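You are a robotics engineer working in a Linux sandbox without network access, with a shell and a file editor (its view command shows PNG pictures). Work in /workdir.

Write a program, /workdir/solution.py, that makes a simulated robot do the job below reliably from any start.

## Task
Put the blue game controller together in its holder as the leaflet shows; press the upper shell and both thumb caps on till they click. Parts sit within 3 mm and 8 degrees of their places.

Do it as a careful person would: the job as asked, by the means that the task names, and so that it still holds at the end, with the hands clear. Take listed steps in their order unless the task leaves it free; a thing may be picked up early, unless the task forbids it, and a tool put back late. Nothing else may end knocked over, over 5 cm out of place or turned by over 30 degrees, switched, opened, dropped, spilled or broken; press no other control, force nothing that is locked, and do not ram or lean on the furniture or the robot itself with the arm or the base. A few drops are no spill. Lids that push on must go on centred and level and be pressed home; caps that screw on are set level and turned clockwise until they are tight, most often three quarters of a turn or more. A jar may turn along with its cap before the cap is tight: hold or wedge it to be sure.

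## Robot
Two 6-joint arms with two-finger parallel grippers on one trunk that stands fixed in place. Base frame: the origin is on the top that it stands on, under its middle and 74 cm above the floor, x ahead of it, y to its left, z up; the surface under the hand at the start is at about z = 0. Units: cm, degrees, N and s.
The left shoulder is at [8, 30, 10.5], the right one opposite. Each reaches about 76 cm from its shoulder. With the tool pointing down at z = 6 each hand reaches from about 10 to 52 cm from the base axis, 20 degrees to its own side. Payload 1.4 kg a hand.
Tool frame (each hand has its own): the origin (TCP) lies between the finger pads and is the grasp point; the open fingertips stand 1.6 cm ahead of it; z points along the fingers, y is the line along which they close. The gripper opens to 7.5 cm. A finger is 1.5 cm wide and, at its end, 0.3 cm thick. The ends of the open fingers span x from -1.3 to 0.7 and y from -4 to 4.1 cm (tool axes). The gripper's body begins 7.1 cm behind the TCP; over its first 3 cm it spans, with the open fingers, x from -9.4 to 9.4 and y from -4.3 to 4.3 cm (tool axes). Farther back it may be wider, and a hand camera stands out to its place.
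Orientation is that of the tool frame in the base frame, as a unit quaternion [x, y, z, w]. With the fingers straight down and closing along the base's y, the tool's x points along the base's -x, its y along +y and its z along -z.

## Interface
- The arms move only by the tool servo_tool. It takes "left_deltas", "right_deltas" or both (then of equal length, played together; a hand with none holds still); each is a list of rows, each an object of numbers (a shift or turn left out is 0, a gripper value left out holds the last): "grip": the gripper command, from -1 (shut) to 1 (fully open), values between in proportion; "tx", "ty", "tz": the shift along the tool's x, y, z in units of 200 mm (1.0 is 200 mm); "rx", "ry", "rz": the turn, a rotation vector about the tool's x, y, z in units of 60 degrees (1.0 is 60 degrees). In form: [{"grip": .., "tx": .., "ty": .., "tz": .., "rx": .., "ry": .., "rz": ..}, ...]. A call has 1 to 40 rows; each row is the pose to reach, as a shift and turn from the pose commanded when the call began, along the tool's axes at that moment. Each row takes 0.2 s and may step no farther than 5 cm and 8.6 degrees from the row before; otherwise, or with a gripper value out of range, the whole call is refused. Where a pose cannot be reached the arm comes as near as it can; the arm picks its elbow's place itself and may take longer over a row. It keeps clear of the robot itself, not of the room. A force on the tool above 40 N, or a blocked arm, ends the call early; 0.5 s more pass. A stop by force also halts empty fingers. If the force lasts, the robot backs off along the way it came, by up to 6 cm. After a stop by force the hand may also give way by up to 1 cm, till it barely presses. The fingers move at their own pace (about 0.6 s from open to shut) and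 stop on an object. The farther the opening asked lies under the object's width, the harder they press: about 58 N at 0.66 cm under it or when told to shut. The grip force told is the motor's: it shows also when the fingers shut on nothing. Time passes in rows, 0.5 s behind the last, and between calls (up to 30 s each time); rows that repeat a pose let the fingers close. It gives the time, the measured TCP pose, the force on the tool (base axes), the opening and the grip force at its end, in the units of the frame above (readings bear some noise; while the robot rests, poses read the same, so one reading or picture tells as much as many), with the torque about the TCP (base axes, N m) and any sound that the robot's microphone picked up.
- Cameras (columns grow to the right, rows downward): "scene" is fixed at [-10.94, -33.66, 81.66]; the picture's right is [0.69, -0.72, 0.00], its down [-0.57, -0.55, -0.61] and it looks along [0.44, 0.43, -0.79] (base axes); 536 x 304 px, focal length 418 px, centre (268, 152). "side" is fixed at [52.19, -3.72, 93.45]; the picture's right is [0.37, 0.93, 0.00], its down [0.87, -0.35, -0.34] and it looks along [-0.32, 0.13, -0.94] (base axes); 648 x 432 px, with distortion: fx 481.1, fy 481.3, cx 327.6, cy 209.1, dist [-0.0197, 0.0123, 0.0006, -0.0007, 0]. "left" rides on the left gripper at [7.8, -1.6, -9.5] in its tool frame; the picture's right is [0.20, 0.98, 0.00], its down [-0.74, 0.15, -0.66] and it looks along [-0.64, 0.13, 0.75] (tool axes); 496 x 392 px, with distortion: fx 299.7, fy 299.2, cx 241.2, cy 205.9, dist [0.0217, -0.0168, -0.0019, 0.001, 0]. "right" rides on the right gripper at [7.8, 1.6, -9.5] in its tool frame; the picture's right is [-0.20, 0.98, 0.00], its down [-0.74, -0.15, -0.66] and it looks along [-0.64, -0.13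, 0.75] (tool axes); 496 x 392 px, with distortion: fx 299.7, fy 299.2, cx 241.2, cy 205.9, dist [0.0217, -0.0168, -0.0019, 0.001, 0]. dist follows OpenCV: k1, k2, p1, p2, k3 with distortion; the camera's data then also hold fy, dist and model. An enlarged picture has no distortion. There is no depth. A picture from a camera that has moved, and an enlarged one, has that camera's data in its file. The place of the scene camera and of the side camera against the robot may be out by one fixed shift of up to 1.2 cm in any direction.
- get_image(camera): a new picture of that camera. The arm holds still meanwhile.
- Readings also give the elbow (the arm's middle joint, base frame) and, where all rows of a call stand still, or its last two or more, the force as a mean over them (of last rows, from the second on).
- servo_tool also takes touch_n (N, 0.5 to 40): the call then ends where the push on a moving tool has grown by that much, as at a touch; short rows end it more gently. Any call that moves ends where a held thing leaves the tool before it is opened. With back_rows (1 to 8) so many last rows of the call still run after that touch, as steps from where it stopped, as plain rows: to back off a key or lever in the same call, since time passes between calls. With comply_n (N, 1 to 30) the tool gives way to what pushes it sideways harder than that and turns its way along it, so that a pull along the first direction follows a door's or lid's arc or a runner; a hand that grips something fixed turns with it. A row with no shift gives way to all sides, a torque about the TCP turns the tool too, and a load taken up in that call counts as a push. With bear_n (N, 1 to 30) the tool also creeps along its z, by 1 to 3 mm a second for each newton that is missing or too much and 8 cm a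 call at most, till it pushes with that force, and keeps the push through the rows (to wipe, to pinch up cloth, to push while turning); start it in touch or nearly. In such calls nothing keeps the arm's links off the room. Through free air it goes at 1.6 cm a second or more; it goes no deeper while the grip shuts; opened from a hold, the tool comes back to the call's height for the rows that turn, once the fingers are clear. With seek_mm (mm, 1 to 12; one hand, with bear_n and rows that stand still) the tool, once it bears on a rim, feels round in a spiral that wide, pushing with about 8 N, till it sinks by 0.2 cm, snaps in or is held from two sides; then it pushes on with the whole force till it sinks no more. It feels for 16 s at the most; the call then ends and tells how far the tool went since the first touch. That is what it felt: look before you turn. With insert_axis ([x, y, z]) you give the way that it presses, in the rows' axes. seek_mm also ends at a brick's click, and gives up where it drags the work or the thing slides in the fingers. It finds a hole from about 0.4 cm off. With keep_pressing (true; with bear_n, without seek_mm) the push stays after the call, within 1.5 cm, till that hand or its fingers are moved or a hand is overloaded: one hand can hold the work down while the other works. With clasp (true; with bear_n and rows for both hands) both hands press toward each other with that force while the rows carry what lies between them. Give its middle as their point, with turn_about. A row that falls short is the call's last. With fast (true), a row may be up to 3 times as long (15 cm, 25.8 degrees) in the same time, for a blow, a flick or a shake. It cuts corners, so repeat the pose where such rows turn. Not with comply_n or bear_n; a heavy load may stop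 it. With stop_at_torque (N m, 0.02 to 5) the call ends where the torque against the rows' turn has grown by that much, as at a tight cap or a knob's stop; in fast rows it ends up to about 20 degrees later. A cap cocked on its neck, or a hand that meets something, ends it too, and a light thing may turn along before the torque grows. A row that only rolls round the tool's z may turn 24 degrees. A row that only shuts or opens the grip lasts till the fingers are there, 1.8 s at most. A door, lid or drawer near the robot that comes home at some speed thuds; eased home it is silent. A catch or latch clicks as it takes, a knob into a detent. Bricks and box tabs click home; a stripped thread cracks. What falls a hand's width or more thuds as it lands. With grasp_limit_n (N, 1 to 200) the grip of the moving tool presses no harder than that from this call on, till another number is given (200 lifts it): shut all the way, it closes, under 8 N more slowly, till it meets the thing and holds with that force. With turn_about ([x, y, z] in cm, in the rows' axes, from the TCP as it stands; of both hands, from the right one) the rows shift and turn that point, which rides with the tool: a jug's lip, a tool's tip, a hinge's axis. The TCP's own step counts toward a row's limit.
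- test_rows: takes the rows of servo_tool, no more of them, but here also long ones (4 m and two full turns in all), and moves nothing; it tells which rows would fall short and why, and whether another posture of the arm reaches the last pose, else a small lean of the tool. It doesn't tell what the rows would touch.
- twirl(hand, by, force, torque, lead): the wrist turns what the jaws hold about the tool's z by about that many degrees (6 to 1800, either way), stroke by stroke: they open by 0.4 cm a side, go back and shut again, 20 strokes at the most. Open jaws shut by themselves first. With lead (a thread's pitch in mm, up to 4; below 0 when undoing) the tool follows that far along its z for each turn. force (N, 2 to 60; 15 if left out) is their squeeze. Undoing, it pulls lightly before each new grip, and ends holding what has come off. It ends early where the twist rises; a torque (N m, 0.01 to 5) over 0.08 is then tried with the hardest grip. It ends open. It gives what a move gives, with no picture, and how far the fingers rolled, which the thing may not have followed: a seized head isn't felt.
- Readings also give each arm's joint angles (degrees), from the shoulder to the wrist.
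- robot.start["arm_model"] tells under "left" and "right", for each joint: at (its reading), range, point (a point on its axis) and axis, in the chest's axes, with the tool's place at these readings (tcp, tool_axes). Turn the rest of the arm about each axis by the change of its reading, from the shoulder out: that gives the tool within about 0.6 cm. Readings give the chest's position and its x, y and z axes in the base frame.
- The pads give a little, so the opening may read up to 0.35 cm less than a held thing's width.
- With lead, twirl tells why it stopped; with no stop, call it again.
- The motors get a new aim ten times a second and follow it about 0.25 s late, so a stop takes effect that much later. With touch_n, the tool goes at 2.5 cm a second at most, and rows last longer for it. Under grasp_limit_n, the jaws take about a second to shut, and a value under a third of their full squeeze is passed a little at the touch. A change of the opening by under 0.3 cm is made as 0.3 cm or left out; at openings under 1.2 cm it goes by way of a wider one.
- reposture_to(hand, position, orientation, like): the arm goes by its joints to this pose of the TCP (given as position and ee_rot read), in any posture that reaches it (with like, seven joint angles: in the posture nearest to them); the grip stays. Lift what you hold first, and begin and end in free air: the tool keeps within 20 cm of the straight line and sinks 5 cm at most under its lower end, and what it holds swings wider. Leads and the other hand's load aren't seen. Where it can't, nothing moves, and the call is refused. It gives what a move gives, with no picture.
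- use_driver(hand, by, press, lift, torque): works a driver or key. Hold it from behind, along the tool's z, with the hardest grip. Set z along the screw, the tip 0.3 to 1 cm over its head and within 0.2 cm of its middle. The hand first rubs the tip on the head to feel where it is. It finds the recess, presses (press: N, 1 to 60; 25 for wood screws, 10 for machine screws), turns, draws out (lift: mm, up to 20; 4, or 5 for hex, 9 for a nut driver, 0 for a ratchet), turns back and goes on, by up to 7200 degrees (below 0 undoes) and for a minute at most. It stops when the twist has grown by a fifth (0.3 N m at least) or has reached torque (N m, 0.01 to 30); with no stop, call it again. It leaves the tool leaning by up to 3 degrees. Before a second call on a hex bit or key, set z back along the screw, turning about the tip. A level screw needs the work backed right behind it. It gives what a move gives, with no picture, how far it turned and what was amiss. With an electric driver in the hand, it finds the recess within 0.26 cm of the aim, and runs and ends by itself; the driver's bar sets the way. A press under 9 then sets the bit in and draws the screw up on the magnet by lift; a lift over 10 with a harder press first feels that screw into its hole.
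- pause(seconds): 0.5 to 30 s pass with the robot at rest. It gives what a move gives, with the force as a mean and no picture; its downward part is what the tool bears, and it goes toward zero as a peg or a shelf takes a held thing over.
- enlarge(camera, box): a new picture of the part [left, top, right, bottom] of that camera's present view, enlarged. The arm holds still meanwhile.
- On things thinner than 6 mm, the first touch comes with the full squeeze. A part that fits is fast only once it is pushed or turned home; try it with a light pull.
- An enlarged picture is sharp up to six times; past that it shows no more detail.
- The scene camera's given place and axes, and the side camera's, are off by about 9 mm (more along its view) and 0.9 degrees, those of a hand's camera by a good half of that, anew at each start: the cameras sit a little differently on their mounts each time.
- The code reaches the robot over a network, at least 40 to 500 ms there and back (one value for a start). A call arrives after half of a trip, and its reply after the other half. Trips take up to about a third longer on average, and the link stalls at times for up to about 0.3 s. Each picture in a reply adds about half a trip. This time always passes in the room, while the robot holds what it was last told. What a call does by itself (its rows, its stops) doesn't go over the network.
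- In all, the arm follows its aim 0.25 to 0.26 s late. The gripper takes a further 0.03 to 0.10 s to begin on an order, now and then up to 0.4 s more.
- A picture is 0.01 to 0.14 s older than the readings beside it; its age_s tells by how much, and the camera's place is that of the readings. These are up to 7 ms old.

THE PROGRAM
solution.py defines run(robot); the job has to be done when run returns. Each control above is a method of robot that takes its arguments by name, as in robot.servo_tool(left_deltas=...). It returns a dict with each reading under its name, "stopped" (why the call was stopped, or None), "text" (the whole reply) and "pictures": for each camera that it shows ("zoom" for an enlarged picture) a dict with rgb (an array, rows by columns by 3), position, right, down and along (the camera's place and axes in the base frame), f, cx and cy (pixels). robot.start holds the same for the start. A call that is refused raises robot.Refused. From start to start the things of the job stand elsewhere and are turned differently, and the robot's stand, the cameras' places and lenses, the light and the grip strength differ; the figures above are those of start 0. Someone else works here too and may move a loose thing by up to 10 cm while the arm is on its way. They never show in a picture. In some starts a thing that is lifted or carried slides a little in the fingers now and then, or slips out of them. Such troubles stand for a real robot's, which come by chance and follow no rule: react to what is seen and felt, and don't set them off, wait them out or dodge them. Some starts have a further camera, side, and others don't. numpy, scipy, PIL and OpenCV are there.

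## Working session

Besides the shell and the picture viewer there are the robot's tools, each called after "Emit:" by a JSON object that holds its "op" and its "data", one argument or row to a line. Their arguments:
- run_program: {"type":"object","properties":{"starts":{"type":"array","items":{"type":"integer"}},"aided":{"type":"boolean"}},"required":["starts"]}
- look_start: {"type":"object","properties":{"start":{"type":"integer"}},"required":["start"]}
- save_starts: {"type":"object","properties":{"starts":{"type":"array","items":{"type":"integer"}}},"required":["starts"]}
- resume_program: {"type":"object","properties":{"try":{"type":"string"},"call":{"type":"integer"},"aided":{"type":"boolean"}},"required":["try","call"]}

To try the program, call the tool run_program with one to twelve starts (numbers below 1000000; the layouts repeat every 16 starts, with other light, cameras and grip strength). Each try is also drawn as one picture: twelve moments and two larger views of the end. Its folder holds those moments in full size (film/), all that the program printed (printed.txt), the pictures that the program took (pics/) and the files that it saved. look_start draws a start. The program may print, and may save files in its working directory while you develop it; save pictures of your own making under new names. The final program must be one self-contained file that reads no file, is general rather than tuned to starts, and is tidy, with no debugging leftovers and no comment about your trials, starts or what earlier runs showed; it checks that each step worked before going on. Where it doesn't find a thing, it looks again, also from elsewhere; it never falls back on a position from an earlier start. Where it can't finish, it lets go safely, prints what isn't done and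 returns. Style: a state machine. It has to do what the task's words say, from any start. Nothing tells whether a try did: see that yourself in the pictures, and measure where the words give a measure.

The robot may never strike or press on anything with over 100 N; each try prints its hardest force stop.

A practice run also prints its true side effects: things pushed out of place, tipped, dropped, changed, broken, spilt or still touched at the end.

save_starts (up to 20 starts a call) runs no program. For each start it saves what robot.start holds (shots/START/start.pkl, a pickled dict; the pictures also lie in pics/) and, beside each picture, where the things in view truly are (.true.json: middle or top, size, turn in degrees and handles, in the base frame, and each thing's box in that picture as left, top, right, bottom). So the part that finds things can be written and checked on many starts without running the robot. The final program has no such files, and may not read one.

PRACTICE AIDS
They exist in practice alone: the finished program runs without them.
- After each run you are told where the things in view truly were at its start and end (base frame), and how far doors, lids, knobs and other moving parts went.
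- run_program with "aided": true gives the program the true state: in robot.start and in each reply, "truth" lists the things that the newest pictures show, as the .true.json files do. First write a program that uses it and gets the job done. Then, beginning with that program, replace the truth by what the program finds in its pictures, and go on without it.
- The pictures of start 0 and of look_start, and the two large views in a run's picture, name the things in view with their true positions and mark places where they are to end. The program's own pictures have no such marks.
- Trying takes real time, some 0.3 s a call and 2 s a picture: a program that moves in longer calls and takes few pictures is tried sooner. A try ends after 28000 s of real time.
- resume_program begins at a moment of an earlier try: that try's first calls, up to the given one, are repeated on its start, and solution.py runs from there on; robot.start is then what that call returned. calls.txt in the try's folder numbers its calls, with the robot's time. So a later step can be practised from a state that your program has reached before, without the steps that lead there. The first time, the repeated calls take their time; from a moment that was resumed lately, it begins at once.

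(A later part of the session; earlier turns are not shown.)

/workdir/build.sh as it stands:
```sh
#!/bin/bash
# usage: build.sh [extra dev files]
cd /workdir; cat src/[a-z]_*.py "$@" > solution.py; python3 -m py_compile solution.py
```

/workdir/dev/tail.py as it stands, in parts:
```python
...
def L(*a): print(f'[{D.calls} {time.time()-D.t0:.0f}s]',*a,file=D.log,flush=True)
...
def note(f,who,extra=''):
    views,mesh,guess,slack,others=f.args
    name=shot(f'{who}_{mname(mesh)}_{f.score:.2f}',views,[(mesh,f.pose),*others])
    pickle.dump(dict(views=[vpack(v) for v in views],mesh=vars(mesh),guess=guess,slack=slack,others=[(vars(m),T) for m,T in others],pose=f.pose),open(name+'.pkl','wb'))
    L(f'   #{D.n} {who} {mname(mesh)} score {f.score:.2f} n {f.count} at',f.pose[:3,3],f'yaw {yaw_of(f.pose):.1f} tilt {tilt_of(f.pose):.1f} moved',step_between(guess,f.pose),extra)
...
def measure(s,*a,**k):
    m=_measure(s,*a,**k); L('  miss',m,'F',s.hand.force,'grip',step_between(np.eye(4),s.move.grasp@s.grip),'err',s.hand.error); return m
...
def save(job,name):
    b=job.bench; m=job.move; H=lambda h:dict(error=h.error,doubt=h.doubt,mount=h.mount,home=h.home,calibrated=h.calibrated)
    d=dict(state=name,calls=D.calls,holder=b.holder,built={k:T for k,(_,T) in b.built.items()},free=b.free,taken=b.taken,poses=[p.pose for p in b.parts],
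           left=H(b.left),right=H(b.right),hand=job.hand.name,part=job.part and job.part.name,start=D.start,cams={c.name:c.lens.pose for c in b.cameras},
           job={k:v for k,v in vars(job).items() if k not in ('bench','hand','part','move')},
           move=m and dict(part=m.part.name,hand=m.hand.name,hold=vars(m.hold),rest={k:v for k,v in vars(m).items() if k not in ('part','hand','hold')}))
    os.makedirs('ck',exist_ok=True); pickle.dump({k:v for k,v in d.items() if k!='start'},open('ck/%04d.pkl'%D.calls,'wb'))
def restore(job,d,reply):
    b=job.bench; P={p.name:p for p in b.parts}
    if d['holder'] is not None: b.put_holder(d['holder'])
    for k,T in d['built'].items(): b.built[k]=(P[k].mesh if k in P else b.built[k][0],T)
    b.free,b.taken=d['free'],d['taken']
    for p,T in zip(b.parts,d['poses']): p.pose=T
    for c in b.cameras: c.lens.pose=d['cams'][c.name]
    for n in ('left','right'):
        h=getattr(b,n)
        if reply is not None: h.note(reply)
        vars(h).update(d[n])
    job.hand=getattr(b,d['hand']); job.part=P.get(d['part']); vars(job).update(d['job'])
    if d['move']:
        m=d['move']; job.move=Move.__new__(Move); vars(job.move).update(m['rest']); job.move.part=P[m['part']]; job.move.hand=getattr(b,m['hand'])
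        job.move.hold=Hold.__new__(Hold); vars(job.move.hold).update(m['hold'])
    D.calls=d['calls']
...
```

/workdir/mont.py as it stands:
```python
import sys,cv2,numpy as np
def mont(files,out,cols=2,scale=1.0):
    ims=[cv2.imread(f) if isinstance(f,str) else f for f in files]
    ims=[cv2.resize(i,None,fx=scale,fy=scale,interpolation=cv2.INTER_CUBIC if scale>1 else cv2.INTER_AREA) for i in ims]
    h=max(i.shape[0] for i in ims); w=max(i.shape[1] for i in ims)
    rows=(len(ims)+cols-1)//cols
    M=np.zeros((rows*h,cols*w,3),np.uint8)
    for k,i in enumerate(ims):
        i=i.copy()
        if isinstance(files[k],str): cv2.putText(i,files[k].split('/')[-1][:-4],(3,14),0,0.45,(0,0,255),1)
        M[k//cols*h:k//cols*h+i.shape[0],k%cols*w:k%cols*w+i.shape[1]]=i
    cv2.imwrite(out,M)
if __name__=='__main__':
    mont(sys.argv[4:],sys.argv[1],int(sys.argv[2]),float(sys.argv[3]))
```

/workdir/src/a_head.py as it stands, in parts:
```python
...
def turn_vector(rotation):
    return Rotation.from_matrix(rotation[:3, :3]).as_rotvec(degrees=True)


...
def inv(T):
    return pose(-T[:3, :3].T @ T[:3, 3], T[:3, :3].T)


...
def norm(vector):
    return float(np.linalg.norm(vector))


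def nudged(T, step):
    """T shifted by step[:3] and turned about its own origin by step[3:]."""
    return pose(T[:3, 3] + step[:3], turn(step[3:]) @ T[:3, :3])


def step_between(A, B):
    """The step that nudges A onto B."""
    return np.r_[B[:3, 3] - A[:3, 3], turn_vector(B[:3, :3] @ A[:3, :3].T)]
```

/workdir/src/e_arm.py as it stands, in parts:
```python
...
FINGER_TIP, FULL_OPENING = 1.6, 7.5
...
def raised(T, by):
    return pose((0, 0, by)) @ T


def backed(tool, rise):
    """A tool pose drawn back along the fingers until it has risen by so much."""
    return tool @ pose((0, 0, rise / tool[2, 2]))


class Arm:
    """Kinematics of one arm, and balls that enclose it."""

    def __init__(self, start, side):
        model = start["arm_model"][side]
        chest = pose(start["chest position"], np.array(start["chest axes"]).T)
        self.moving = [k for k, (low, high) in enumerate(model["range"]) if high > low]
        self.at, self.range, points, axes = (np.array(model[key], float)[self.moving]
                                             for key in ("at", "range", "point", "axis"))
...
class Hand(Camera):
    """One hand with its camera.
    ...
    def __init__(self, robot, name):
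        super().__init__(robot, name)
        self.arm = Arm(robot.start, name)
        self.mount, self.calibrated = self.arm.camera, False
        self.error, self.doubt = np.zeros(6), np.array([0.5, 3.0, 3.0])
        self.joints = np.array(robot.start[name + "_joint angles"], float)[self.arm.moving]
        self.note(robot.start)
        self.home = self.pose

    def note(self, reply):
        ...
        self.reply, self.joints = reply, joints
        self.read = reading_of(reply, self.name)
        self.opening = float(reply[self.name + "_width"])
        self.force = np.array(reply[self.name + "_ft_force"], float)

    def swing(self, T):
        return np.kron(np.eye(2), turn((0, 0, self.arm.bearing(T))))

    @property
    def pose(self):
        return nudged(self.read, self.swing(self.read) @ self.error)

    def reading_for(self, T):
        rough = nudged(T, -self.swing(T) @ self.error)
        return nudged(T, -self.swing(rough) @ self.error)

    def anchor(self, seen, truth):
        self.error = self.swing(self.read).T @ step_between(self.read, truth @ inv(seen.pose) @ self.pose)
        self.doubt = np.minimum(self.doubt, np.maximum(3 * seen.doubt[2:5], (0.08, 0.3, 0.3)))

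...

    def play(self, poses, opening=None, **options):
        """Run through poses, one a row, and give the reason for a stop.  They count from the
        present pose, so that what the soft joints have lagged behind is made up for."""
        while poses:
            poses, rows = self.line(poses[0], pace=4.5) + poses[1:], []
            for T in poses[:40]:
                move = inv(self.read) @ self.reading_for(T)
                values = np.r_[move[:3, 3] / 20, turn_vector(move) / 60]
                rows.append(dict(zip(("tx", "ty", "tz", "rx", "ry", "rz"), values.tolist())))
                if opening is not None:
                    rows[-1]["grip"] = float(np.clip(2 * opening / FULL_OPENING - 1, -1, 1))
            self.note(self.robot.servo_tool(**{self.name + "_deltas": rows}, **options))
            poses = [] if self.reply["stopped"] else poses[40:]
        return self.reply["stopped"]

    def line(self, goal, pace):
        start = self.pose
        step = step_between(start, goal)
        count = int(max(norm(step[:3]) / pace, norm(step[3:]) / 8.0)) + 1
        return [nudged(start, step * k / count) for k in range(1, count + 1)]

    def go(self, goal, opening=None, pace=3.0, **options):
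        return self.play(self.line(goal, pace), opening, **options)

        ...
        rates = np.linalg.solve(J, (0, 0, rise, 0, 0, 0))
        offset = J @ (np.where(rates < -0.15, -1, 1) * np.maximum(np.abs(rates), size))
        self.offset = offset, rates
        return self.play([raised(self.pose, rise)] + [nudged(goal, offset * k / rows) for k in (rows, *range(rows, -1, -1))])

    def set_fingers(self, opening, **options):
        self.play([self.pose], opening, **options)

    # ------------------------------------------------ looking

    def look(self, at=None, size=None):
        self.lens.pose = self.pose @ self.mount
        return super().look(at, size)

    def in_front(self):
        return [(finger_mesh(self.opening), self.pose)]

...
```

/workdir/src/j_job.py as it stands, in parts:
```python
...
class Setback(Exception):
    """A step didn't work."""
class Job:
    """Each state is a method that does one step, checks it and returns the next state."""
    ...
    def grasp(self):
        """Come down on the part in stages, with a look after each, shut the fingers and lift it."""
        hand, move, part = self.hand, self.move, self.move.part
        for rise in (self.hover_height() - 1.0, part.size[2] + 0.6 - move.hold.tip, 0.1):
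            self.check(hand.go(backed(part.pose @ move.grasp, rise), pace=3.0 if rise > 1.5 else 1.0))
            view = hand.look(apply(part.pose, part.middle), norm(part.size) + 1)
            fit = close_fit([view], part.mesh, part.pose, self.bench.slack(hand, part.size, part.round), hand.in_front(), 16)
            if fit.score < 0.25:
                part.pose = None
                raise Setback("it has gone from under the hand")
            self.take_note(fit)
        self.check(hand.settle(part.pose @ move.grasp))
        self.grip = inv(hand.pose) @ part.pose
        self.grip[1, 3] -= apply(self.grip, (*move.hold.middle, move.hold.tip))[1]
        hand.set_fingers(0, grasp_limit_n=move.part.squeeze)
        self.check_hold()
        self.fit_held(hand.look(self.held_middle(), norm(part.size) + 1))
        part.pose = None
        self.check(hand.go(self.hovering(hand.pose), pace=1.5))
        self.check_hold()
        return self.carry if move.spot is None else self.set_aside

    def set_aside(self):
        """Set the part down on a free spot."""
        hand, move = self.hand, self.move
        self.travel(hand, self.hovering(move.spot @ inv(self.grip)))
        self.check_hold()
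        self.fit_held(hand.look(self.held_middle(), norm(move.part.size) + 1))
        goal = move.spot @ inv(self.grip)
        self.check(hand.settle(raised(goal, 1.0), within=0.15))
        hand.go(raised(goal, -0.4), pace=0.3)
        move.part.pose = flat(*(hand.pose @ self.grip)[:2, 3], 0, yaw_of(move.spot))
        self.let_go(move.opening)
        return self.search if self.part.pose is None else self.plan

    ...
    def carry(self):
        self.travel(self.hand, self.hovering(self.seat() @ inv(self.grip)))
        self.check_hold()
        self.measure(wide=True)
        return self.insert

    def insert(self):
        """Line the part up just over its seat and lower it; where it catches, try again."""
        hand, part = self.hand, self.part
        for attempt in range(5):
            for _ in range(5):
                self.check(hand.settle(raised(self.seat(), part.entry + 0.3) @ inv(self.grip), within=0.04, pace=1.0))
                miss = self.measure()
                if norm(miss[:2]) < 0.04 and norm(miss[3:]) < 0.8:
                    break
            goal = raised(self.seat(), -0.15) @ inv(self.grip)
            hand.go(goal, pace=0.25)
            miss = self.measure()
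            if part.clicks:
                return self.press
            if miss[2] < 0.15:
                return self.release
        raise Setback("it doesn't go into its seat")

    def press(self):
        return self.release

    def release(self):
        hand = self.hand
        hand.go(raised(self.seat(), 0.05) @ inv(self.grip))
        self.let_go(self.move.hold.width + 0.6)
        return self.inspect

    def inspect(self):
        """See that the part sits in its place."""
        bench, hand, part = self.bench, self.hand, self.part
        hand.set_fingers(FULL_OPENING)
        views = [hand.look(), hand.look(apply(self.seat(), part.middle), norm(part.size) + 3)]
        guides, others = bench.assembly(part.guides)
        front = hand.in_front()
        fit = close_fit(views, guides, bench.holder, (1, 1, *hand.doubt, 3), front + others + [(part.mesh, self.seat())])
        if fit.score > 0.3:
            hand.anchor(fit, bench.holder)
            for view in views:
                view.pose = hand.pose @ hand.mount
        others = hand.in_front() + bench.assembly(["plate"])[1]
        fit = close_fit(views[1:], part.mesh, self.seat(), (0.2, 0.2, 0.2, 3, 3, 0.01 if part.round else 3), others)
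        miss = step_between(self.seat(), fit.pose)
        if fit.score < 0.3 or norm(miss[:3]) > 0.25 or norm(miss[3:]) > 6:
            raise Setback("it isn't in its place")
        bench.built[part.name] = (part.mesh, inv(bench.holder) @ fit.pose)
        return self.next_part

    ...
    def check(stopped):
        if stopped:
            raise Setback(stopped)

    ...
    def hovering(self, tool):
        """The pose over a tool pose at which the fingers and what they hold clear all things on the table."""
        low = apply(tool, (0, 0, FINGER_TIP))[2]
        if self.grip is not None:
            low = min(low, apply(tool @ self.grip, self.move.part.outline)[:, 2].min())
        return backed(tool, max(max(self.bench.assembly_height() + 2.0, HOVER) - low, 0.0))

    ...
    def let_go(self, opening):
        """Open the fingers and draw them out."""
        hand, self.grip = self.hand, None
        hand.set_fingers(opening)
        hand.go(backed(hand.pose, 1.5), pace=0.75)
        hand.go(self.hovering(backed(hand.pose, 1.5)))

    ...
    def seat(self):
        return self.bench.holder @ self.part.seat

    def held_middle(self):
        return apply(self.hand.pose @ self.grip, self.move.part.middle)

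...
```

```bash
cd /workdir/runs/013_start14 && grep -v "SAYS\|#" log.txt | sed 's/ grip .* err/ err/' | cut -c1-200
```

```text
[64 42s] PARAMS 1.2 1.0 3
[66 45s]    read miss [ 0.14  0.1   0.57  0.13 -0.71 -0.19] (array([-0.02, -0.35,  1.33,  1.09, -1.01, -0.08]), array([-0.  , -0.46, -1.72,  2.18, -0.  , -0.  ]))
[68 47s]   miss [ 0.15  0.11  2.58  0.31 -0.55 -0.26] F [ 0.2 -0.6  0.1] err [ 0.06  0.02  0.15 -0.9  -1.56  2.61]
[69 48s]    read miss [-0.12 -0.07 -0.05 -0.16  0.02 -0.03] 
[71 50s]   miss [-0.13 -0.09  1.96 -0.42  0.02 -0.04] F [-0.6  0.2 -0.4] err [ 0.05  0.01  0.16 -0.89 -1.48  2.6 ]
[72 52s]    read miss [-0.01 -0.08  0.02  0.15  0.49  0.07] 
[74 54s]   miss [-0.   -0.08  2.01  0.06  0.34  0.05] F [0.5 0.2 0.2] err [ 0.06  0.01  0.15 -0.94 -1.55  2.58]
[75 56s]    read miss [-0.03  0.03 -0.14 -0.27 -0.24  0.05] 
[77 58s]   miss [-0.04  0.04  1.87 -0.41 -0.3   0.07] F [0.6 0.2 0.9] err [ 0.04  0.03  0.17 -0.89 -1.49  2.59]
[78 60s]    read miss [-0.06 -0.04 -0.11  0.14  0.4  -0.06] 
[80 62s]   miss [-0.03 -0.06  1.87  0.23  0.32 -0.08] F [-3.  -0.2 -0.1] err [ 0.08  0.02  0.14 -0.78 -1.57  2.57]
[81 63s]    down read miss [ 0.15  0.07  0.1   0.01 -0.23  0.  ]
[83 65s]   miss [ 0.08  0.02  1.49  0.74  0.53 -0.08] F [ 0.5 -0.7  0.7] err [ 0.06  0.    0.16 -0.88 -1.54  2.57]
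[84 67s]    down read miss [-0.01 -0.01  0.08 -0.    0.11 -0.11]
[86 69s]   miss [ 0.05  0.02  1.06  0.72  0.87 -0.09] F [-0.1  0.   0.3] err [ 0.06  0.02  0.14 -0.8  -1.51  2.67]
[86 69s] PARAMS 0.7 0.8 2
[88 72s]    read miss [-0.23  0.05  0.26 -0.06  0.06  0.15] (array([-0.02, -0.2 ,  0.95,  0.64, -0.5 , -0.04]), array([-0.  , -0.37, -1.38,  1.74,  0.  , -0.  ]))
[90 74s]   miss [-0.19  0.06  2.26 -0.7  -0.65  0.13] F [-1.7 -0.1  0.7] err [ 0.05  0.05  0.16 -0.95 -1.54  2.65]
[91 76s]    read miss [ 0.02  0.    0.09 -0.03 -0.52 -0.34] 
[93 77s]   miss [ 0.01 -0.04  2.03  0.18 -0.43 -0.36] F [-0.7 -0.3 -0.2] err [ 0.03 -0.    0.09 -0.89 -1.49  2.63]
[94 79s]    read miss [-0.09  0.13 -0.04  0.18  0.25 -0.13] 
[96 81s]   miss [-0.07  0.13  2.01 -0.05  0.03 -0.  ] F [-0.2 -0.2  0.8] err [ 0.05  0.    0.15 -0.98 -1.58  2.76]
[97 83s]    read miss [ 0.11  0.07  0.   -0.16 -0.09  0.11] 
[99 85s]   miss [0.09 0.07 1.92 0.14 0.12 0.  ] F [1.3 0.1 0.3] err [ 0.04 -0.01  0.06 -0.79 -1.47  2.65]
[100 87s]    read miss [-0.03 -0.09  0.1   0.14 -0.1   0.46] 
[102 89s]   miss [ 0.01 -0.08  2.18  0.   -0.18  0.45] F [-0.7 -0.6  0.6] err [ 0.06  0.01  0.15 -1.02 -1.59  2.63]
[103 91s]    down read miss [ 0.03 -0.04 -0.07 -0.35  0.1  -0.23]
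[105 93s]   miss [-0.   -0.11  1.62  0.27  0.35  0.31] F [ 0.1 -1.5  1. ] err [ 0.05  0.01  0.15 -0.9  -1.48  2.72]
[106 95s]    down read miss [-0.04  0.07 -0.07 -0.    0.23 -0.  ]
[108 97s]   miss [-0.08 -0.07  1.06  0.13  1.03  0.33] F [-3.7  0.6 -0.3] err [ 0.06 -0.01  0.15 -0.82 -1.43  2.75]
[108 97s] PARAMS 1.8 1.2 5
[110 101s]    read miss [ 0.2   0.13  0.47  0.16 -0.35  0.11] (array([-0.02, -0.52,  1.75,  1.58, -1.63, -0.1 ]), array([-0.  , -0.58, -2.04,  2.62,  0.  , -0.  ]))
[112 103s]   miss [ 0.25  0.16  2.49  0.24 -0.93  0.04] F [ 0.1 -0.9  0.1] err [ 0.05  0.01  0.18 -0.92 -1.62  2.67]
[113 105s]    read miss [-0.07  0.04  0.13  0.11 -0.13 -0.09] 
[115 107s]   miss [-0.11  0.02  1.97 -0.49 -0.23 -0.06] F [ 2.6 -2.4  1.7] err [-0.01 -0.    0.03 -0.99 -1.43  2.69]
[116 110s]    read miss [ 0.03  0.01 -0.16 -0.16  0.13  0.16] 
[118 112s]   miss [ 0.08 -0.    1.96 -0.02 -0.03  0.09] F [ 1.4 -0.4  1.4] err [ 0.04 -0.    0.15 -0.89 -1.54  2.62]
[119 114s]    read miss [-0.08  0.02 -0.11 -0.02  0.09  0.09] 
[121 116s]   miss [-0.09  0.02  1.86  0.15  0.2   0.07] F [ 5.5 -1.6  0.2] err [ 0.04 -0.01  0.12 -0.72 -1.4   2.59]
[122 119s]    read miss [ 0.09 -0.05  0.12  0.16 -0.26 -0.05] 
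[124 121s]   miss [ 0.09  0.02  2.13  0.05 -0.29 -0.03] F [ 0.4 -1.6  1.6] err [ 0.02  0.06  0.12 -1.01 -1.49  2.61]
[125 122s]    down read miss [ 0.01  0.01  0.01 -0.12  0.11 -0.11]
[127 124s]   miss [ 0.16  0.01  1.68  0.09 -0.05 -0.  ] F [-0.3  0.5 -0.2] err [ 0.1   0.05  0.16 -0.89 -1.52  2.75]
[128 125s]    down read miss [-0.09 -0.    0.1  -0.    0.   -0.  ]
[130 128s]   miss [ 0.01  0.05  1.27  0.37  0.51 -0.03] F [-0.1  0.9  0.1] err [ 0.05  0.07  0.14 -0.86 -1.37  2.73]
[130 128s] END
```

```bash
cd /workdir && cat > dev/exp3.py <<'E'
RESUME=('/workdir/runs/012_start14',64,'exp')
def exp(s):
    hand=s.hand; part=s.part; R=hand.robot
    hand.go(raised(s.seat(),3.0)@inv(s.grip))
    p0=hand.read.copy()
    def do(tag,rows,**k):
        hand.note(R.servo_tool(left_deltas=[dict(zip(('tx','ty','tz'),(np.array(r)/20).tolist())) for r in rows],**k))
        L(tag,step_between(p0,hand.read),hand.joints,'F',hand.force,hand.reply['clock'])
    for k in range(5): do('still',[(0,0,0)])
    for k in range(3): do('still10',[(0,0,0)]*10)
    for k in range(3): hand.note(R.pause(seconds=2)); L('pause',step_between(p0,hand.read),hand.joints,'F',hand.force)
    for k in range(6): do('loop',[(0,0.5,-1.2),(0,0.5,-1.2),(0,.33,-.8),(0,.16,-.4),(0,0,0)])
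    for k in range(6): do('slowloop',[(0,0.5,-1.2),(0,0.5,-1.2)]+[(0,.5*a,-1.2*a) for a in (.7,.5,.35,.25,.18,.12,.08,.04,.02,0)])
    for k in range(6): do('jump',[(0,0.5,-1.2),(0,0.5,-1.2),(0,0.5,-1.2),(0,0,0)])
    for k in range(6):
        do('dither',[(a*np.cos(i*2.1),a*np.sin(i*2.1),a*np.sin(i*3.14+1)) for i,a in enumerate(np.linspace(0.5,0,14))])
    for k in range(10): do('step',[(0,0.05,0)])
    return None
Job.exp=exp
E
./build.sh dev/tail.py dev/exp3.py
```

```text
(no output)
```

Emit:
{"op": "resume_program", "data": {
  "try": "012_start14",
  "call": 64
}}

```text
start 14: the program ran to its end; ended at 177 s after 46 calls; force stops 0; side effects: gp motor heavy is still touched; picture: runs/014_start14/film.png
truly, at the start (base frame, cm): red rumble motor middle [23.6, 7.5, 1.2], turned 67.0 degrees; yellow rumble motor middle [28.5, 33.9, 1.2], turned -85.0 degrees; battery pack middle [17.2, 17.7, 0.6], turned -85.0 degrees; controller board middle [37.7, 30.8, 1.1], turned -180.0 degrees; cross key middle [14.5, 1.6, 0.9], turned -145.0 degrees; orange key row middle [45.6, 7.5, 0.9], turned 1.0 degrees; upper controller shell middle [38.6, -7.8, 1.0], turned 89.0 degrees; thumb cap middle [29.3, -4.7, 0.9], turned 112.0 degrees; thumb cap middle [23.9, 0.6, 0.9], turned -120.0 degrees; keypad board middle [47.0, -30.0, 2.4], turned -90.0 degrees; key switch middle [33.2, -30.5, 0.8], turned -90.0 degrees; long board rest middle [47.0, -30.0, 0.7], turned -90.0 degrees; key switch middle [32.8, -25.5, 0.8], turned -90.0 degrees; small board rest middle [46.5, 36.0, 0.7], turned -90.0 degrees; key switch middle [33.2, -20.5, 0.8], turned -90.0 degrees; lower controller shell middle [36.8, 17.0, 1.7], turned -90.0 degrees
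truly, at the end (base frame, cm): red rumble motor middle [34.2, 23.3, 5.0], turned 111.0 degrees; yellow rumble motor middle [28.5, 33.9, 1.2], turned -85.0 degrees; battery pack middle [17.2, 17.7, 0.6], turned -85.0 degrees; controller board middle [37.7, 30.8, 1.1], turned -180.0 degrees; cross key middle [14.5, 1.6, 0.9], turned -145.0 degrees; orange key row middle [45.6, 7.5, 0.9], turned 1.0 degrees; upper controller shell middle [38.6, -7.8, 1.0], turned 89.0 degrees; thumb cap middle [29.3, -4.7, 0.9], turned 112.0 degrees; thumb cap middle [23.9, 0.6, 0.9], turned -120.0 degrees; lower controller shell middle [36.8, 17.0, 1.7], turned -90.0 degrees; keypad board middle [47.0, -30.0, 2.4], turned -90.0 degrees; key switch middle [33.2, -30.5, 0.8], turned -90.0 degrees; long board rest middle [47.0, -30.0, 0.7], turned -90.0 degrees; key switch middle [32.8, -25.5, 0.8], turned -90.0 degrees; key switch middle [33.2, -20.5, 0.8], turned -90.0 degrees; key switch middle [27.0, -30.5, 0.8], turned -90.0 degrees
```

```bash
cd /workdir/runs/014_start14 && cut -c1-200 log.txt
```

```text
[66 2s] still [-0.01  0.05  0.   -0.11  0.    0.12] [12.9 18.3 97.6 67.5 91.3  9.8] F [ 0.3 -0.8  0.9] 82.2
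[67 3s] still [-0.01  0.05  0.   -0.11  0.    0.12] [12.9 18.3 97.6 67.5 91.3  9.8] F [ 0.4 -0.8  0.1] 83.2
[68 4s] still [-0.02  0.05  0.   -0.11  0.    0.12] [12.9 18.3 97.6 67.5 91.3  9.8] F [-0.2 -0.5  0.8] 84.3
[69 5s] still [-0.02  0.05  0.   -0.11  0.    0.12] [12.9 18.3 97.6 67.5 91.3  9.8] F [ 0.5 -0.6  0. ] 85.3
[70 6s] still [-0.02  0.05 -0.01 -0.11  0.    0.12] [12.9 18.3 97.6 67.5 91.3  9.8] F [0.9 0.1 1.2] 86.4
[71 8s] still10 [-0.02  0.07  0.   -0.11  0.    0.12] [12.9 18.3 97.6 67.5 91.3  9.8] F [-0.3 -0.7  0.8] 89.2
[72 10s] still10 [-0.03  0.07 -0.01 -0.11  0.    0.  ] [12.9 18.4 97.6 67.4 91.3  9.8] F [-0.5  0.3  1.4] 92.1
[73 12s] still10 [-0.03  0.07 -0.01 -0.11  0.    0.  ] [12.9 18.4 97.6 67.4 91.3  9.8] F [ 1.3  0.1 -0.2] 94.9
[74 14s] pause [-0.04  0.07 -0.02 -0.11  0.    0.  ] [12.9 18.4 97.6 67.4 91.3  9.8] F [-0.5  0.1  0.3]
[75 16s] pause [-0.04  0.07 -0.02 -0.11  0.    0.  ] [12.9 18.4 97.7 67.4 91.3  9.8] F [ 0.5  0.  -0.3]
[76 18s] pause [-0.04  0.07 -0.03 -0.11  0.    0.  ] [12.9 18.4 97.7 67.4 91.3  9.8] F [ 0.1 -0.1  0.1]
[77 19s] loop [ 0.03  0.12  0.03 -0.12  0.01 -0.11] [12.7 18.4 97.4 67.6 91.3  9.5] F [-0.2 -1.2  1.3] 105.3
[78 21s] loop [-0.08  0.11  0.12  0.    0.12 -0.11] [12.8 18.2 97.5 67.8 91.3  9.5] F [ 4.  -0.4  0.4] 107.1
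[79 22s] loop [-0.08  0.17  0.08  0.    0.12 -0.11] [12.7 18.2 97.6 67.6 91.3  9.4] F [ 0.4 -0.8  1.1] 109.0
[80 24s] loop [ 0.07  0.21  0.07 -0.12  0.01 -0.11] [12.6 18.4 97.4 67.6 91.3  9.3] F [-1.1  0.   0.9] 110.8
[81 25s] loop [-0.02  0.18  0.11 -0.11  0.12  0.01] [12.7 18.3 97.4 67.7 91.3  9.4] F [0.2 0.1 0.6] 112.7
[82 26s] loop [-0.02  0.05  0.03 -0.    0.   -0.11] [12.9 18.3 97.5 67.5 91.3  9.6] F [0.2 0.1 1.9] 114.5
[83 28s] slowloop [-0.06  0.06 -0.06 -0.11  0.12 -0.11] [12.9 18.5 97.6 67.5 91.2  9.6] F [-3.3  1.6 -2.4] 117.8
[84 31s] slowloop [-0.03  0.25  0.1  -0.11  0.12 -0.11] [12.6 18.4 97.4 67.8 91.3  9.3] F [0.1 0.3 0.1] 121.0
[85 34s] slowloop [ 0.    0.19  0.06 -0.12  0.01 -0.11] [12.7 18.4 97.4 67.7 91.3  9.4] F [0.  0.1 0.8] 124.3
[86 36s] slowloop [-0.04  0.22  0.04 -0.11  0.12 -0.11] [12.7 18.4 97.5 67.7 91.3  9.4] F [0.3 0.  0.2] 127.5
[87 38s] slowloop [-0.09  0.15  0.01 -0.12  0.01 -0.11] [12.8 18.2 97.7 67.5 91.2  9.5] F [0.5 0.1 0.8] 130.8
[88 40s] slowloop [-0.02  0.2   0.04 -0.11  0.12 -0.11] [12.7 18.4 97.5 67.7 91.2  9.4] F [-0.9  0.   0.5] 134.0
[89 41s] jump [-0.07  0.16 -0.03 -0.11  0.12  0.01] [12.7 18.4 97.6 67.5 91.2  9.5] F [1.2 0.5 0.6] 135.7
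[90 43s] jump [-0.06  0.16  0.04 -0.11  0.12  0.01] [12.7 18.3 97.6 67.6 91.2  9.5] F [1.9 0.  0.6] 137.3
[91 44s] jump [-0.06  0.35  0.19  0.   -0.    0.11] [12.4 18.1 97.5 67.8 91.3  9.3] F [-0.9  0.2  1.8] 139.0
[92 45s] jump [-0.01  0.16  0.16 -0.11  0.    0.  ] [12.7 18.2 97.4 67.8 91.2  9.5] F [-0.1  0.   0.6] 140.6
[93 46s] jump [-0.06  0.21  0.13  0.    0.    0.  ] [12.7 18.2 97.5 67.7 91.2  9.4] F [2.6 0.1 1.8] 142.3
[94 47s] jump [-0.05  0.18  0.18  0.    0.    0.  ] [12.7 18.2 97.4 67.8 91.2  9.5] F [-0.7  1.   0.2] 143.9
[95 50s] dither [-0.02  0.09 -0.07  0.    0.11  0.  ] [12.8 18.5 97.6 67.5 91.2  9.6] F [0.2 0.6 0.3] 147.6
[96 53s] dither [-0.05 -0.01 -0.07 -0.    0.12 -0.23] [13.  18.5 97.6 67.5 91.2  9.6] F [-4.3  2.  -0.9] 151.2
[97 56s] dither [-0.06  0.18 -0.17 -0.11  0.12  0.12] [12.7 18.4 97.9 67.2 91.2  9.6] F [-1.6  1.1 -1.5] 154.9
[98 58s] dither [-0.01  0.09 -0.08 -0.11  0.12  0.01] [12.8 18.5 97.6 67.4 91.2  9.6] F [-0.4  0.4 -1. ] 158.5
[99 61s] dither [ 0.02  0.07 -0.04 -0.11  0.12  0.01] [12.9 18.5 97.5 67.4 91.2  9.7] F [ 0.9 -0.2  0.2] 162.2
[100 64s] dither [-0.03  0.08 -0.1  -0.11  0.12 -0.11] [12.9 18.5 97.6 67.4 91.2  9.5] F [ 0.4  0.2 -0.4] 165.8
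[101 65s] step [ 0.    0.1  -0.12 -0.11  0.12 -0.11] [12.8 18.5 97.6 67.4 91.2  9.5] F [-0.3  0.  -0.3] 166.9
[102 66s] step [-0.03  0.15 -0.1  -0.11  0.12 -0.11] [12.7 18.5 97.6 67.4 91.2  9.5] F [ 1.3 -0.2 -0.7] 167.9
[103 66s] step [-0.03  0.15 -0.11 -0.11  0.12 -0.11] [12.7 18.5 97.6 67.4 91.2  9.5] F [0.  0.  0.4] 169.0
[104 67s] step [-0.03  0.15 -0.11 -0.11  0.12 -0.11] [12.7 18.5 97.6 67.4 91.2  9.5] F [-0.3  0.3  0.3] 170.0
[105 68s] step [ 0.01  0.26 -0.11 -0.11  0.12  0.01] [12.5 18.5 97.6 67.4 91.2  9.3] F [-0.1 -0.3 -1.1] 171.1
[106 69s] step [ 0.02  0.28 -0.1  -0.11  0.12  0.01] [12.5 18.5 97.7 67.4 91.2  9.3] F [ 2.5 -0.8  0.4] 172.1
[107 70s] step [-0.03  0.35 -0.09  0.01  0.23  0.  ] [12.4 18.5 97.6 67.5 91.2  9.2] F [-3.8 -0.5 -0.8] 173.2
[108 70s] step [-0.07  0.38 -0.1   0.01  0.34  0.01] [12.4 18.5 97.7 67.5 91.2  9.2] F [ 1.2 -0.5  0.2] 174.2
[109 71s] step [-0.07  0.38 -0.1   0.01  0.34  0.01] [12.4 18.5 97.7 67.5 91.2  9.2] F [ 1.2  0.3 -0.5] 175.3
[110 72s] step [-0.06  0.41 -0.11  0.01  0.34  0.01] [12.3 18.5 97.7 67.5 91.2  9.1] F [-0.2 -0.3  0.5] 176.3
[110 72s] END
```

```bash
cd /workdir/runs/012_start14 && grep -n "^\[300 \|^\[25[0-9] \|^\[26[0-3] " log.txt | grep "#" | cut -c1-190; ls f | grep -c pkl; python3 ../../mont.py /tmp/m.png 2 1 $(ls f/*grasp_battery*.jpg | tail -1) $(ls f/*fit_held_battery*.jpg | head -1) $(ls f/*fit_held_battery*.jpg | sed -n 8p) $(ls f/*fit_held_red*.jpg | sed -n 6p)
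```

```text
321:[252 279s]    #130 grasp battery score 0.71 n 607 at [17.05 18.06 -0.02] yaw -86.2 tilt 0.4 moved [-0.03 -0.05 -0.02 -0.19 -0.36 -0.06] 
323:[254 281s]    #131 grasp battery score 0.67 n 598 at [17.05 18.03 -0.  ] yaw -86.4 tilt 0.1 moved [ 0.03 -0.05 -0.   -0.04  0.08 -0.16] 
325:[256 282s]    #132 grasp battery score 0.65 n 596 at [17.13 18.09 -0.03] yaw -86.2 tilt 0.2 moved [ 0.08  0.05 -0.03  0.03  0.21  0.25] 
331:[262 286s]    #133 fit_held battery score 0.65 n 552 at [17.08 18.1   0.07] yaw -85.9 tilt 0.5 moved [-0.07  0.   -0.04  0.45 -0.06  0.45] 
376:[300 328s]    #146 fit_held battery score 0.71 n 423 at [38.49 17.09  1.14] yaw -91.0 tilt 0.2 moved [-0.02 -0.    0.02 -0.23  0.16 -0.14] 
377:[300 329s]    #147 measure assembly score 0.67 n 1538 at [36.62 17.14 -0.04] yaw -90.8 tilt 0.1 moved [-0.04 -0.06 -0.04  0.09  0.03 -0.22] 
454
```

View /tmp/m.png

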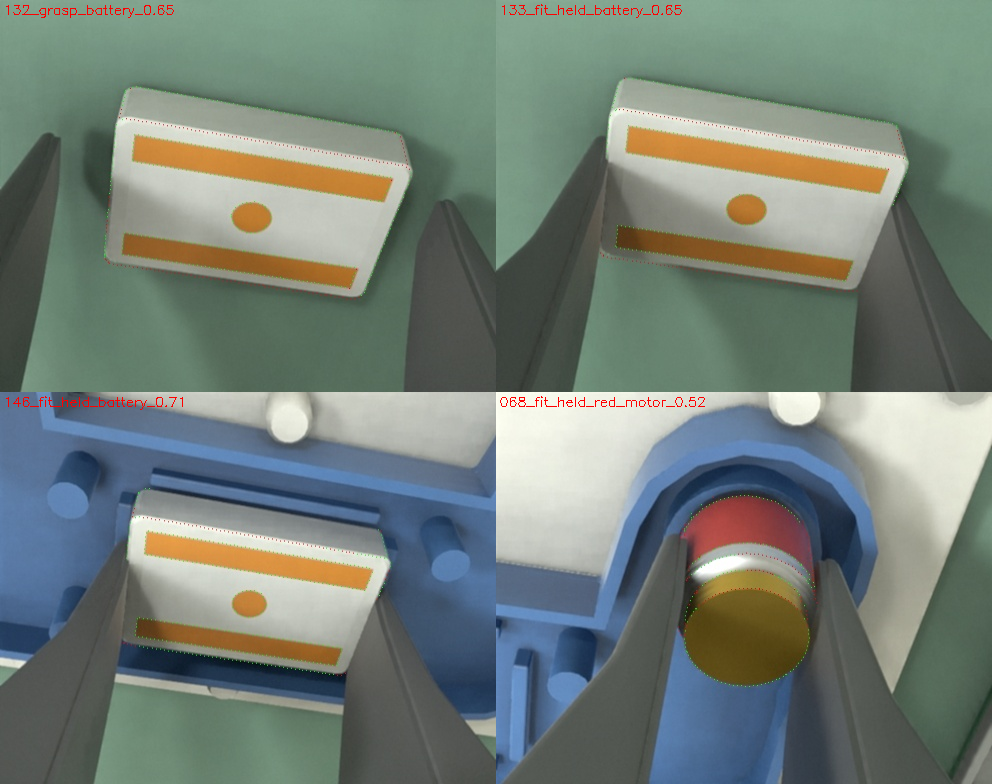

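```bash
cd /workdir && python3 - <<'E'
s=open('/workdir/src/e_arm.py').read()
a=s.index('    def play(self'); b=s.index('    # ------------------------------------------------ looking')
s=s[:a]+'''    def play(self, poses, opening=None, gain=1.0, **options):
        """Run through poses, one a row, and give the reason for a stop.

        The soft joints lag behind `aim`, the reading that they were last sent to.  `gain` is the
        share of that lag which is made up for: none where the hand touches something.
        """
        self.aim = nudged(self.aim, gain * step_between(self.aim, self.read))
        readings = [self.reading_for(T) for T in poses]
        readings = line(self.aim, readings[0], 4.5) + readings[1:]
        for first in range(0, len(readings), 40):
            rows = []
            for T in readings[first:first + 40]:
                move = inv(self.aim) @ T
                values = np.r_[move[:3, 3] / 20, turn_vector(move) / 60]
                rows.append(dict(zip(("tx", "ty", "tz", "rx", "ry", "rz"), values.tolist())))
                if opening is not None:
                    rows[-1]["grip"] = float(np.clip(2 * opening / FULL_OPENING - 1, -1, 1))
            self.note(self.robot.servo_tool(**{self.name + "_deltas": rows}, **options))
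            self.aim = self.read if self.reply["stopped"] or "bear_n" in options else T
            if self.reply["stopped"]:
                return self.reply["stopped"]
        return None

    def go(self, goal, opening=None, pace=3.0, gain=1.0, **options):
        start = nudged(self.aim, gain * step_between(self.aim, self.read))
        return self.play(line(self.put_right(start), goal, pace), opening, gain, **options)

    def settle(self, goal, within=0.1, pace=3.0):
        """Go to a pose, and make up for the joints' friction in further small moves."""
        stopped = self.go(goal, pace=pace, gain=0.7)
        for _ in range(3):
            miss = step_between(self.pose, goal)
            if stopped or norm(miss[:3]) + norm(miss[3:]) / 15 < within or self.force[2] > 7:
                break
            stopped = self.go(goal, gain=0.6)
        return stopped

    def set_fingers(self, opening, **options):
        self.play([self.put_right(self.aim)], opening, 0.0, **options)

'''+s[b:]
s=s.replace('''    @property
    def pose(self):
        return nudged(self.read, self.swing(self.read) @ self.error)
''','''    def put_right(self, reading):
        return nudged(reading, self.swing(reading) @ self.error)

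    @property
    def pose(self):
        return self.put_right(self.read)
''').replace('''        self.home = self.pose
''','''        self.home = self.aim = self.read
''').replace('''class Arm:''','''def line(start, goal, pace):
    """Poses on the straight way to a goal, `pace` cm apart at most."""
    step = step_between(start, goal)
    count = int(max(norm(step[:3]) / pace, norm(step[3:]) / 8.0)) + 1
    return [nudged(start, step * k / count) for k in range(1, count + 1)]


class Arm:''')
open('/workdir/src/e_arm.py','w').write(s)

s=open('/workdir/src/j_job.py').read()
a=s.index('    def insert(self'); b=s.index('    def inspect(')
s=s[:a]+'''    def insert(self):
        """Line the part up just over its seat and lower it; where it catches, try again."""
        hand, part = self.hand, self.part
        hover = part.entry + 0.3
        self.check(hand.go(self.over_seat(hover + 0.3), pace=1.0))
        for gain in (0.9, 0.7, 0.5, 0.5):
            self.check(hand.go(self.over_seat(hover), gain=gain))
            miss = self.measure()
            if gain < 0.9 and norm(miss[:2]) < 0.08 and norm(miss[3:]) < 1.0:
                break
        gain = 0.4
        for attempt in range(8):
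            hand.go(self.over_seat(hover), gain=gain)
            hand.go(self.over_seat(-0.45), pace=0.4, gain=0.0)
            miss = self.measure()
            if part.clicks:
                return self.press
            if miss[2] < 0.29:
                return self.release
            gain = np.array([0.5, 0.5, 0, 0, 0, 0.5])
        raise Setback("it doesn't go into its seat")

    def press(self):
        return None

    def release(self):
        self.hand.go(self.over_seat(0.1), gain=0.0)
        self.let_go(self.move.hold.width + 0.6)
        return self.inspect

'''+s[b:]
s=s.replace('''    def held_middle(self):''','''    def over_seat(self, height):
        """The tool's pose at which the held part is so high over its seat."""
        return raised(self.seat(), height) @ inv(self.grip)

    def held_middle(self):''').replace("self.hovering(self.seat() @ inv(self.grip))","self.hovering(self.over_seat(0))")
s=s.replace('''        hand.go(backed(hand.pose, 1.5), pace=0.75)
''','''        hand.go(backed(hand.pose, 1.5), pace=0.75, gain=0.0)
''').replace("hand.go(raised(goal, -0.4), pace=0.3)","hand.go(raised(goal, -0.45), pace=0.3, gain=0.0)")
s=s.replace("self.check(hand.go(self.hovering(hand.pose), pace=1.5))","self.check(hand.go(self.hovering(hand.pose), pace=1.5, gain=0.0))")
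open('/workdir/src/j_job.py','w').write(s)
s=open('/workdir/dev/tail.py').read()
s=s.replace("home=h.home,","home=h.home,aim=h.aim,").replace("        if reply is not None: h.note(reply)\n","        if reply is not None: h.note(reply); h.aim=h.read\n")
open('/workdir/dev/tail.py','w').write(s)
E
echo "RESUME=('/workdir/runs/012_start14',267)" > dev/r.py; echo "D.stop=lambda s,n: n in ('recover','press')" >> dev/r.py; ./build.sh dev/tail.py dev/r.py
cat > lg <<'E'
#!/bin/bash
# lg RUN [pattern to drop]
grep -v "${2:-#}" /workdir/runs/$1*/log.txt | sed 's/ err .*//; s/  */ /g' | cut -c1-${3:-190}
E
chmod +x lg
```

```text
(no output)
```

Emit:
{"op": "resume_program", "data": {
  "try": "012_start14",
  "call": 267,
  "aided": true
}}

```text
start 14: the program crashed; ended at 287 s after 0 calls; force stops 0; side effects: gp battery is still touched; picture: runs/015_start14/film.png
truly, at the start (base frame, cm): red rumble motor middle [23.6, 7.5, 1.2], turned 67.0 degrees; yellow rumble motor middle [28.5, 33.9, 1.2], turned -85.0 degrees; battery pack middle [17.2, 17.7, 0.6], turned -85.0 degrees; controller board middle [37.7, 30.8, 1.1], turned -180.0 degrees; cross key middle [14.5, 1.6, 0.9], turned -145.0 degrees; orange key row middle [45.6, 7.5, 0.9], turned 1.0 degrees; upper controller shell middle [38.6, -7.8, 1.0], turned 89.0 degrees; thumb cap middle [29.3, -4.7, 0.9], turned 112.0 degrees; thumb cap middle [23.9, 0.6, 0.9], turned -120.0 degrees; keypad board middle [47.0, -30.0, 2.4], turned -90.0 degrees; key switch middle [33.2, -30.5, 0.8], turned -90.0 degrees; long board rest middle [47.0, -30.0, 0.7], turned -90.0 degrees; key switch middle [32.8, -25.5, 0.8], turned -90.0 degrees; small board rest middle [46.5, 36.0, 0.7], turned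 -90.0 degrees; key switch middle [33.2, -20.5, 0.8], turned -90.0 degrees; lower controller shell middle [36.8, 17.0, 1.7], turned -90.0 degrees
truly, at the end (base frame, cm): red rumble motor middle [34.2, 22.9, 2.1], turned 112.0 degrees; yellow rumble motor middle [34.3, 11.0, 2.1], turned -115.0 degrees; battery pack middle [38.8, 17.0, 6.2], turned -90.0 degrees; controller board middle [37.7, 30.8, 1.1], turned -180.0 degrees; cross key middle [14.5, 1.6, 0.9], turned -145.0 degrees; orange key row middle [45.6, 7.5, 0.9], turned 1.0 degrees; upper controller shell middle [38.6, -7.8, 1.0], turned 89.0 degrees; thumb cap middle [29.3, -4.7, 0.9], turned 112.0 degrees; thumb cap middle [23.9, 0.6, 0.9], turned -120.0 degrees; lower controller shell middle [36.8, 17.0, 1.7], turned -90.0 degrees; keypad board middle [47.0, -30.0, 2.4], turned -90.0 degrees; key switch middle [33.2, -30.5, 0.8], turned -90.0 degrees; long board rest middle [47.0, -30.0, 0.7], turned -90.0 degrees; key switch middle [32.8, -25.5, 0.8], turned -90.0 degrees; key switch middle [33.2, -20.5, 0.8], turned -90.0 degrees; key switch middle [27.0, -30.5, 0.8], turned -90.0 degrees
Traceback (most recent call last):
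  File "solution.py", line 1719, in run
    job.run(); L('END')
    ~~~~~~~^^
  File "solution.py", line 1309, in run
    state = state()
  File "solution.py", line 1699, in g
    L('==',name,s.part.name if s.part else '',f'(robot {D.cpu:.0f}s)'); save(s,name)
                                                                        ~~~~^^^^^^^^
  File "solution.py", line 1679, in save
    os.makedirs('ck',exist_ok=True); pickle.dump({k:v for k,v in d.items() if k!='start'},open('ck/%04d.pkl'%D.calls,'wb'))
                                     ~~~~~~~~~~~^^^^^^^^^^^^^^^^^^^^^^^^^^^^^^^^^^^^^^^^^^^^^^^^^^^^^^^^^^^^^^^^^^^^^^^^^^^
AttributeError: Can't get local object 'run.<locals>.<lambda>'
```

```bash
cd /workdir && ./lg 015 "#.*\(measure\|fit_held\)"
```

```text
[267 149s] == insert battery (robot 0s)
```

```bash
cd /workdir && sed -i "s/if k not in ('bench','hand','part','move')/if k not in ('bench','hand','part','move','find_holder')/" dev/tail.py && ./build.sh dev/tail.py dev/r.py
```

```text
(no output)
```

Emit:
{"op": "resume_program", "data": {
  "try": "012_start14",
  "call": 267,
  "aided": true
}}

```text
start 14: the program ran to its end; ended at 408 s after 106 calls; force stops 0; side effects: gp keys is still touched; picture: runs/016_start14/film.png
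truly, at the start (base frame, cm): red rumble motor middle [23.6, 7.5, 1.2], turned 67.0 degrees; yellow rumble motor middle [28.5, 33.9, 1.2], turned -85.0 degrees; battery pack middle [17.2, 17.7, 0.6], turned -85.0 degrees; controller board middle [37.7, 30.8, 1.1], turned -180.0 degrees; cross key middle [14.5, 1.6, 0.9], turned -145.0 degrees; orange key row middle [45.6, 7.5, 0.9], turned 1.0 degrees; upper controller shell middle [38.6, -7.8, 1.0], turned 89.0 degrees; thumb cap middle [29.3, -4.7, 0.9], turned 112.0 degrees; thumb cap middle [23.9, 0.6, 0.9], turned -120.0 degrees; keypad board middle [47.0, -30.0, 2.4], turned -90.0 degrees; key switch middle [33.2, -30.5, 0.8], turned -90.0 degrees; long board rest middle [47.0, -30.0, 0.7], turned -90.0 degrees; key switch middle [32.8, -25.5, 0.8], turned -90.0 degrees; small board rest middle [46.5, 36.0, 0.7], turned -90.0 degrees; key switch middle [33.2, -20.5, 0.8], turned -90.0 degrees; lower controller shell middle [36.8, 17.0, 1.7], turned -90.0 degrees
truly, at the end (base frame, cm): red rumble motor middle [34.3, 23.0, 2.1], turned 112.0 degrees; yellow rumble motor middle [34.3, 11.1, 2.1], turned -115.0 degrees; battery pack middle [38.5, 17.0, 1.5], turned -90.0 degrees; controller board middle [38.4, 17.1, 3.2], turned -90.0 degrees; cross key middle [14.5, 1.6, 0.9], turned -145.0 degrees; orange key row middle [23.6, 8.1, 1.1], turned -88.0 degrees; upper controller shell middle [38.6, -7.8, 1.0], turned 89.0 degrees; thumb cap middle [29.3, -4.7, 0.9], turned 112.0 degrees; thumb cap middle [23.9, 0.6, 0.9], turned -120.0 degrees; keypad board middle [47.0, -30.0, 2.4], turned -90.0 degrees; key switch middle [33.2, -30.5, 0.8], turned -90.0 degrees; long board rest middle [47.0, -30.0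, 0.7], turned -90.0 degrees; key switch middle [32.8, -25.5, 0.8], turned -90.0 degrees; key switch middle [33.2, -20.5, 0.8], turned -90.0 degrees; lower controller shell middle [36.7, 17.1, 1.7], turned -90.0 degrees; key switch middle [27.0, -30.5, 0.8], turned -90.0 degrees
key row: the fingers hold 4.6 cm, not 4.3
```

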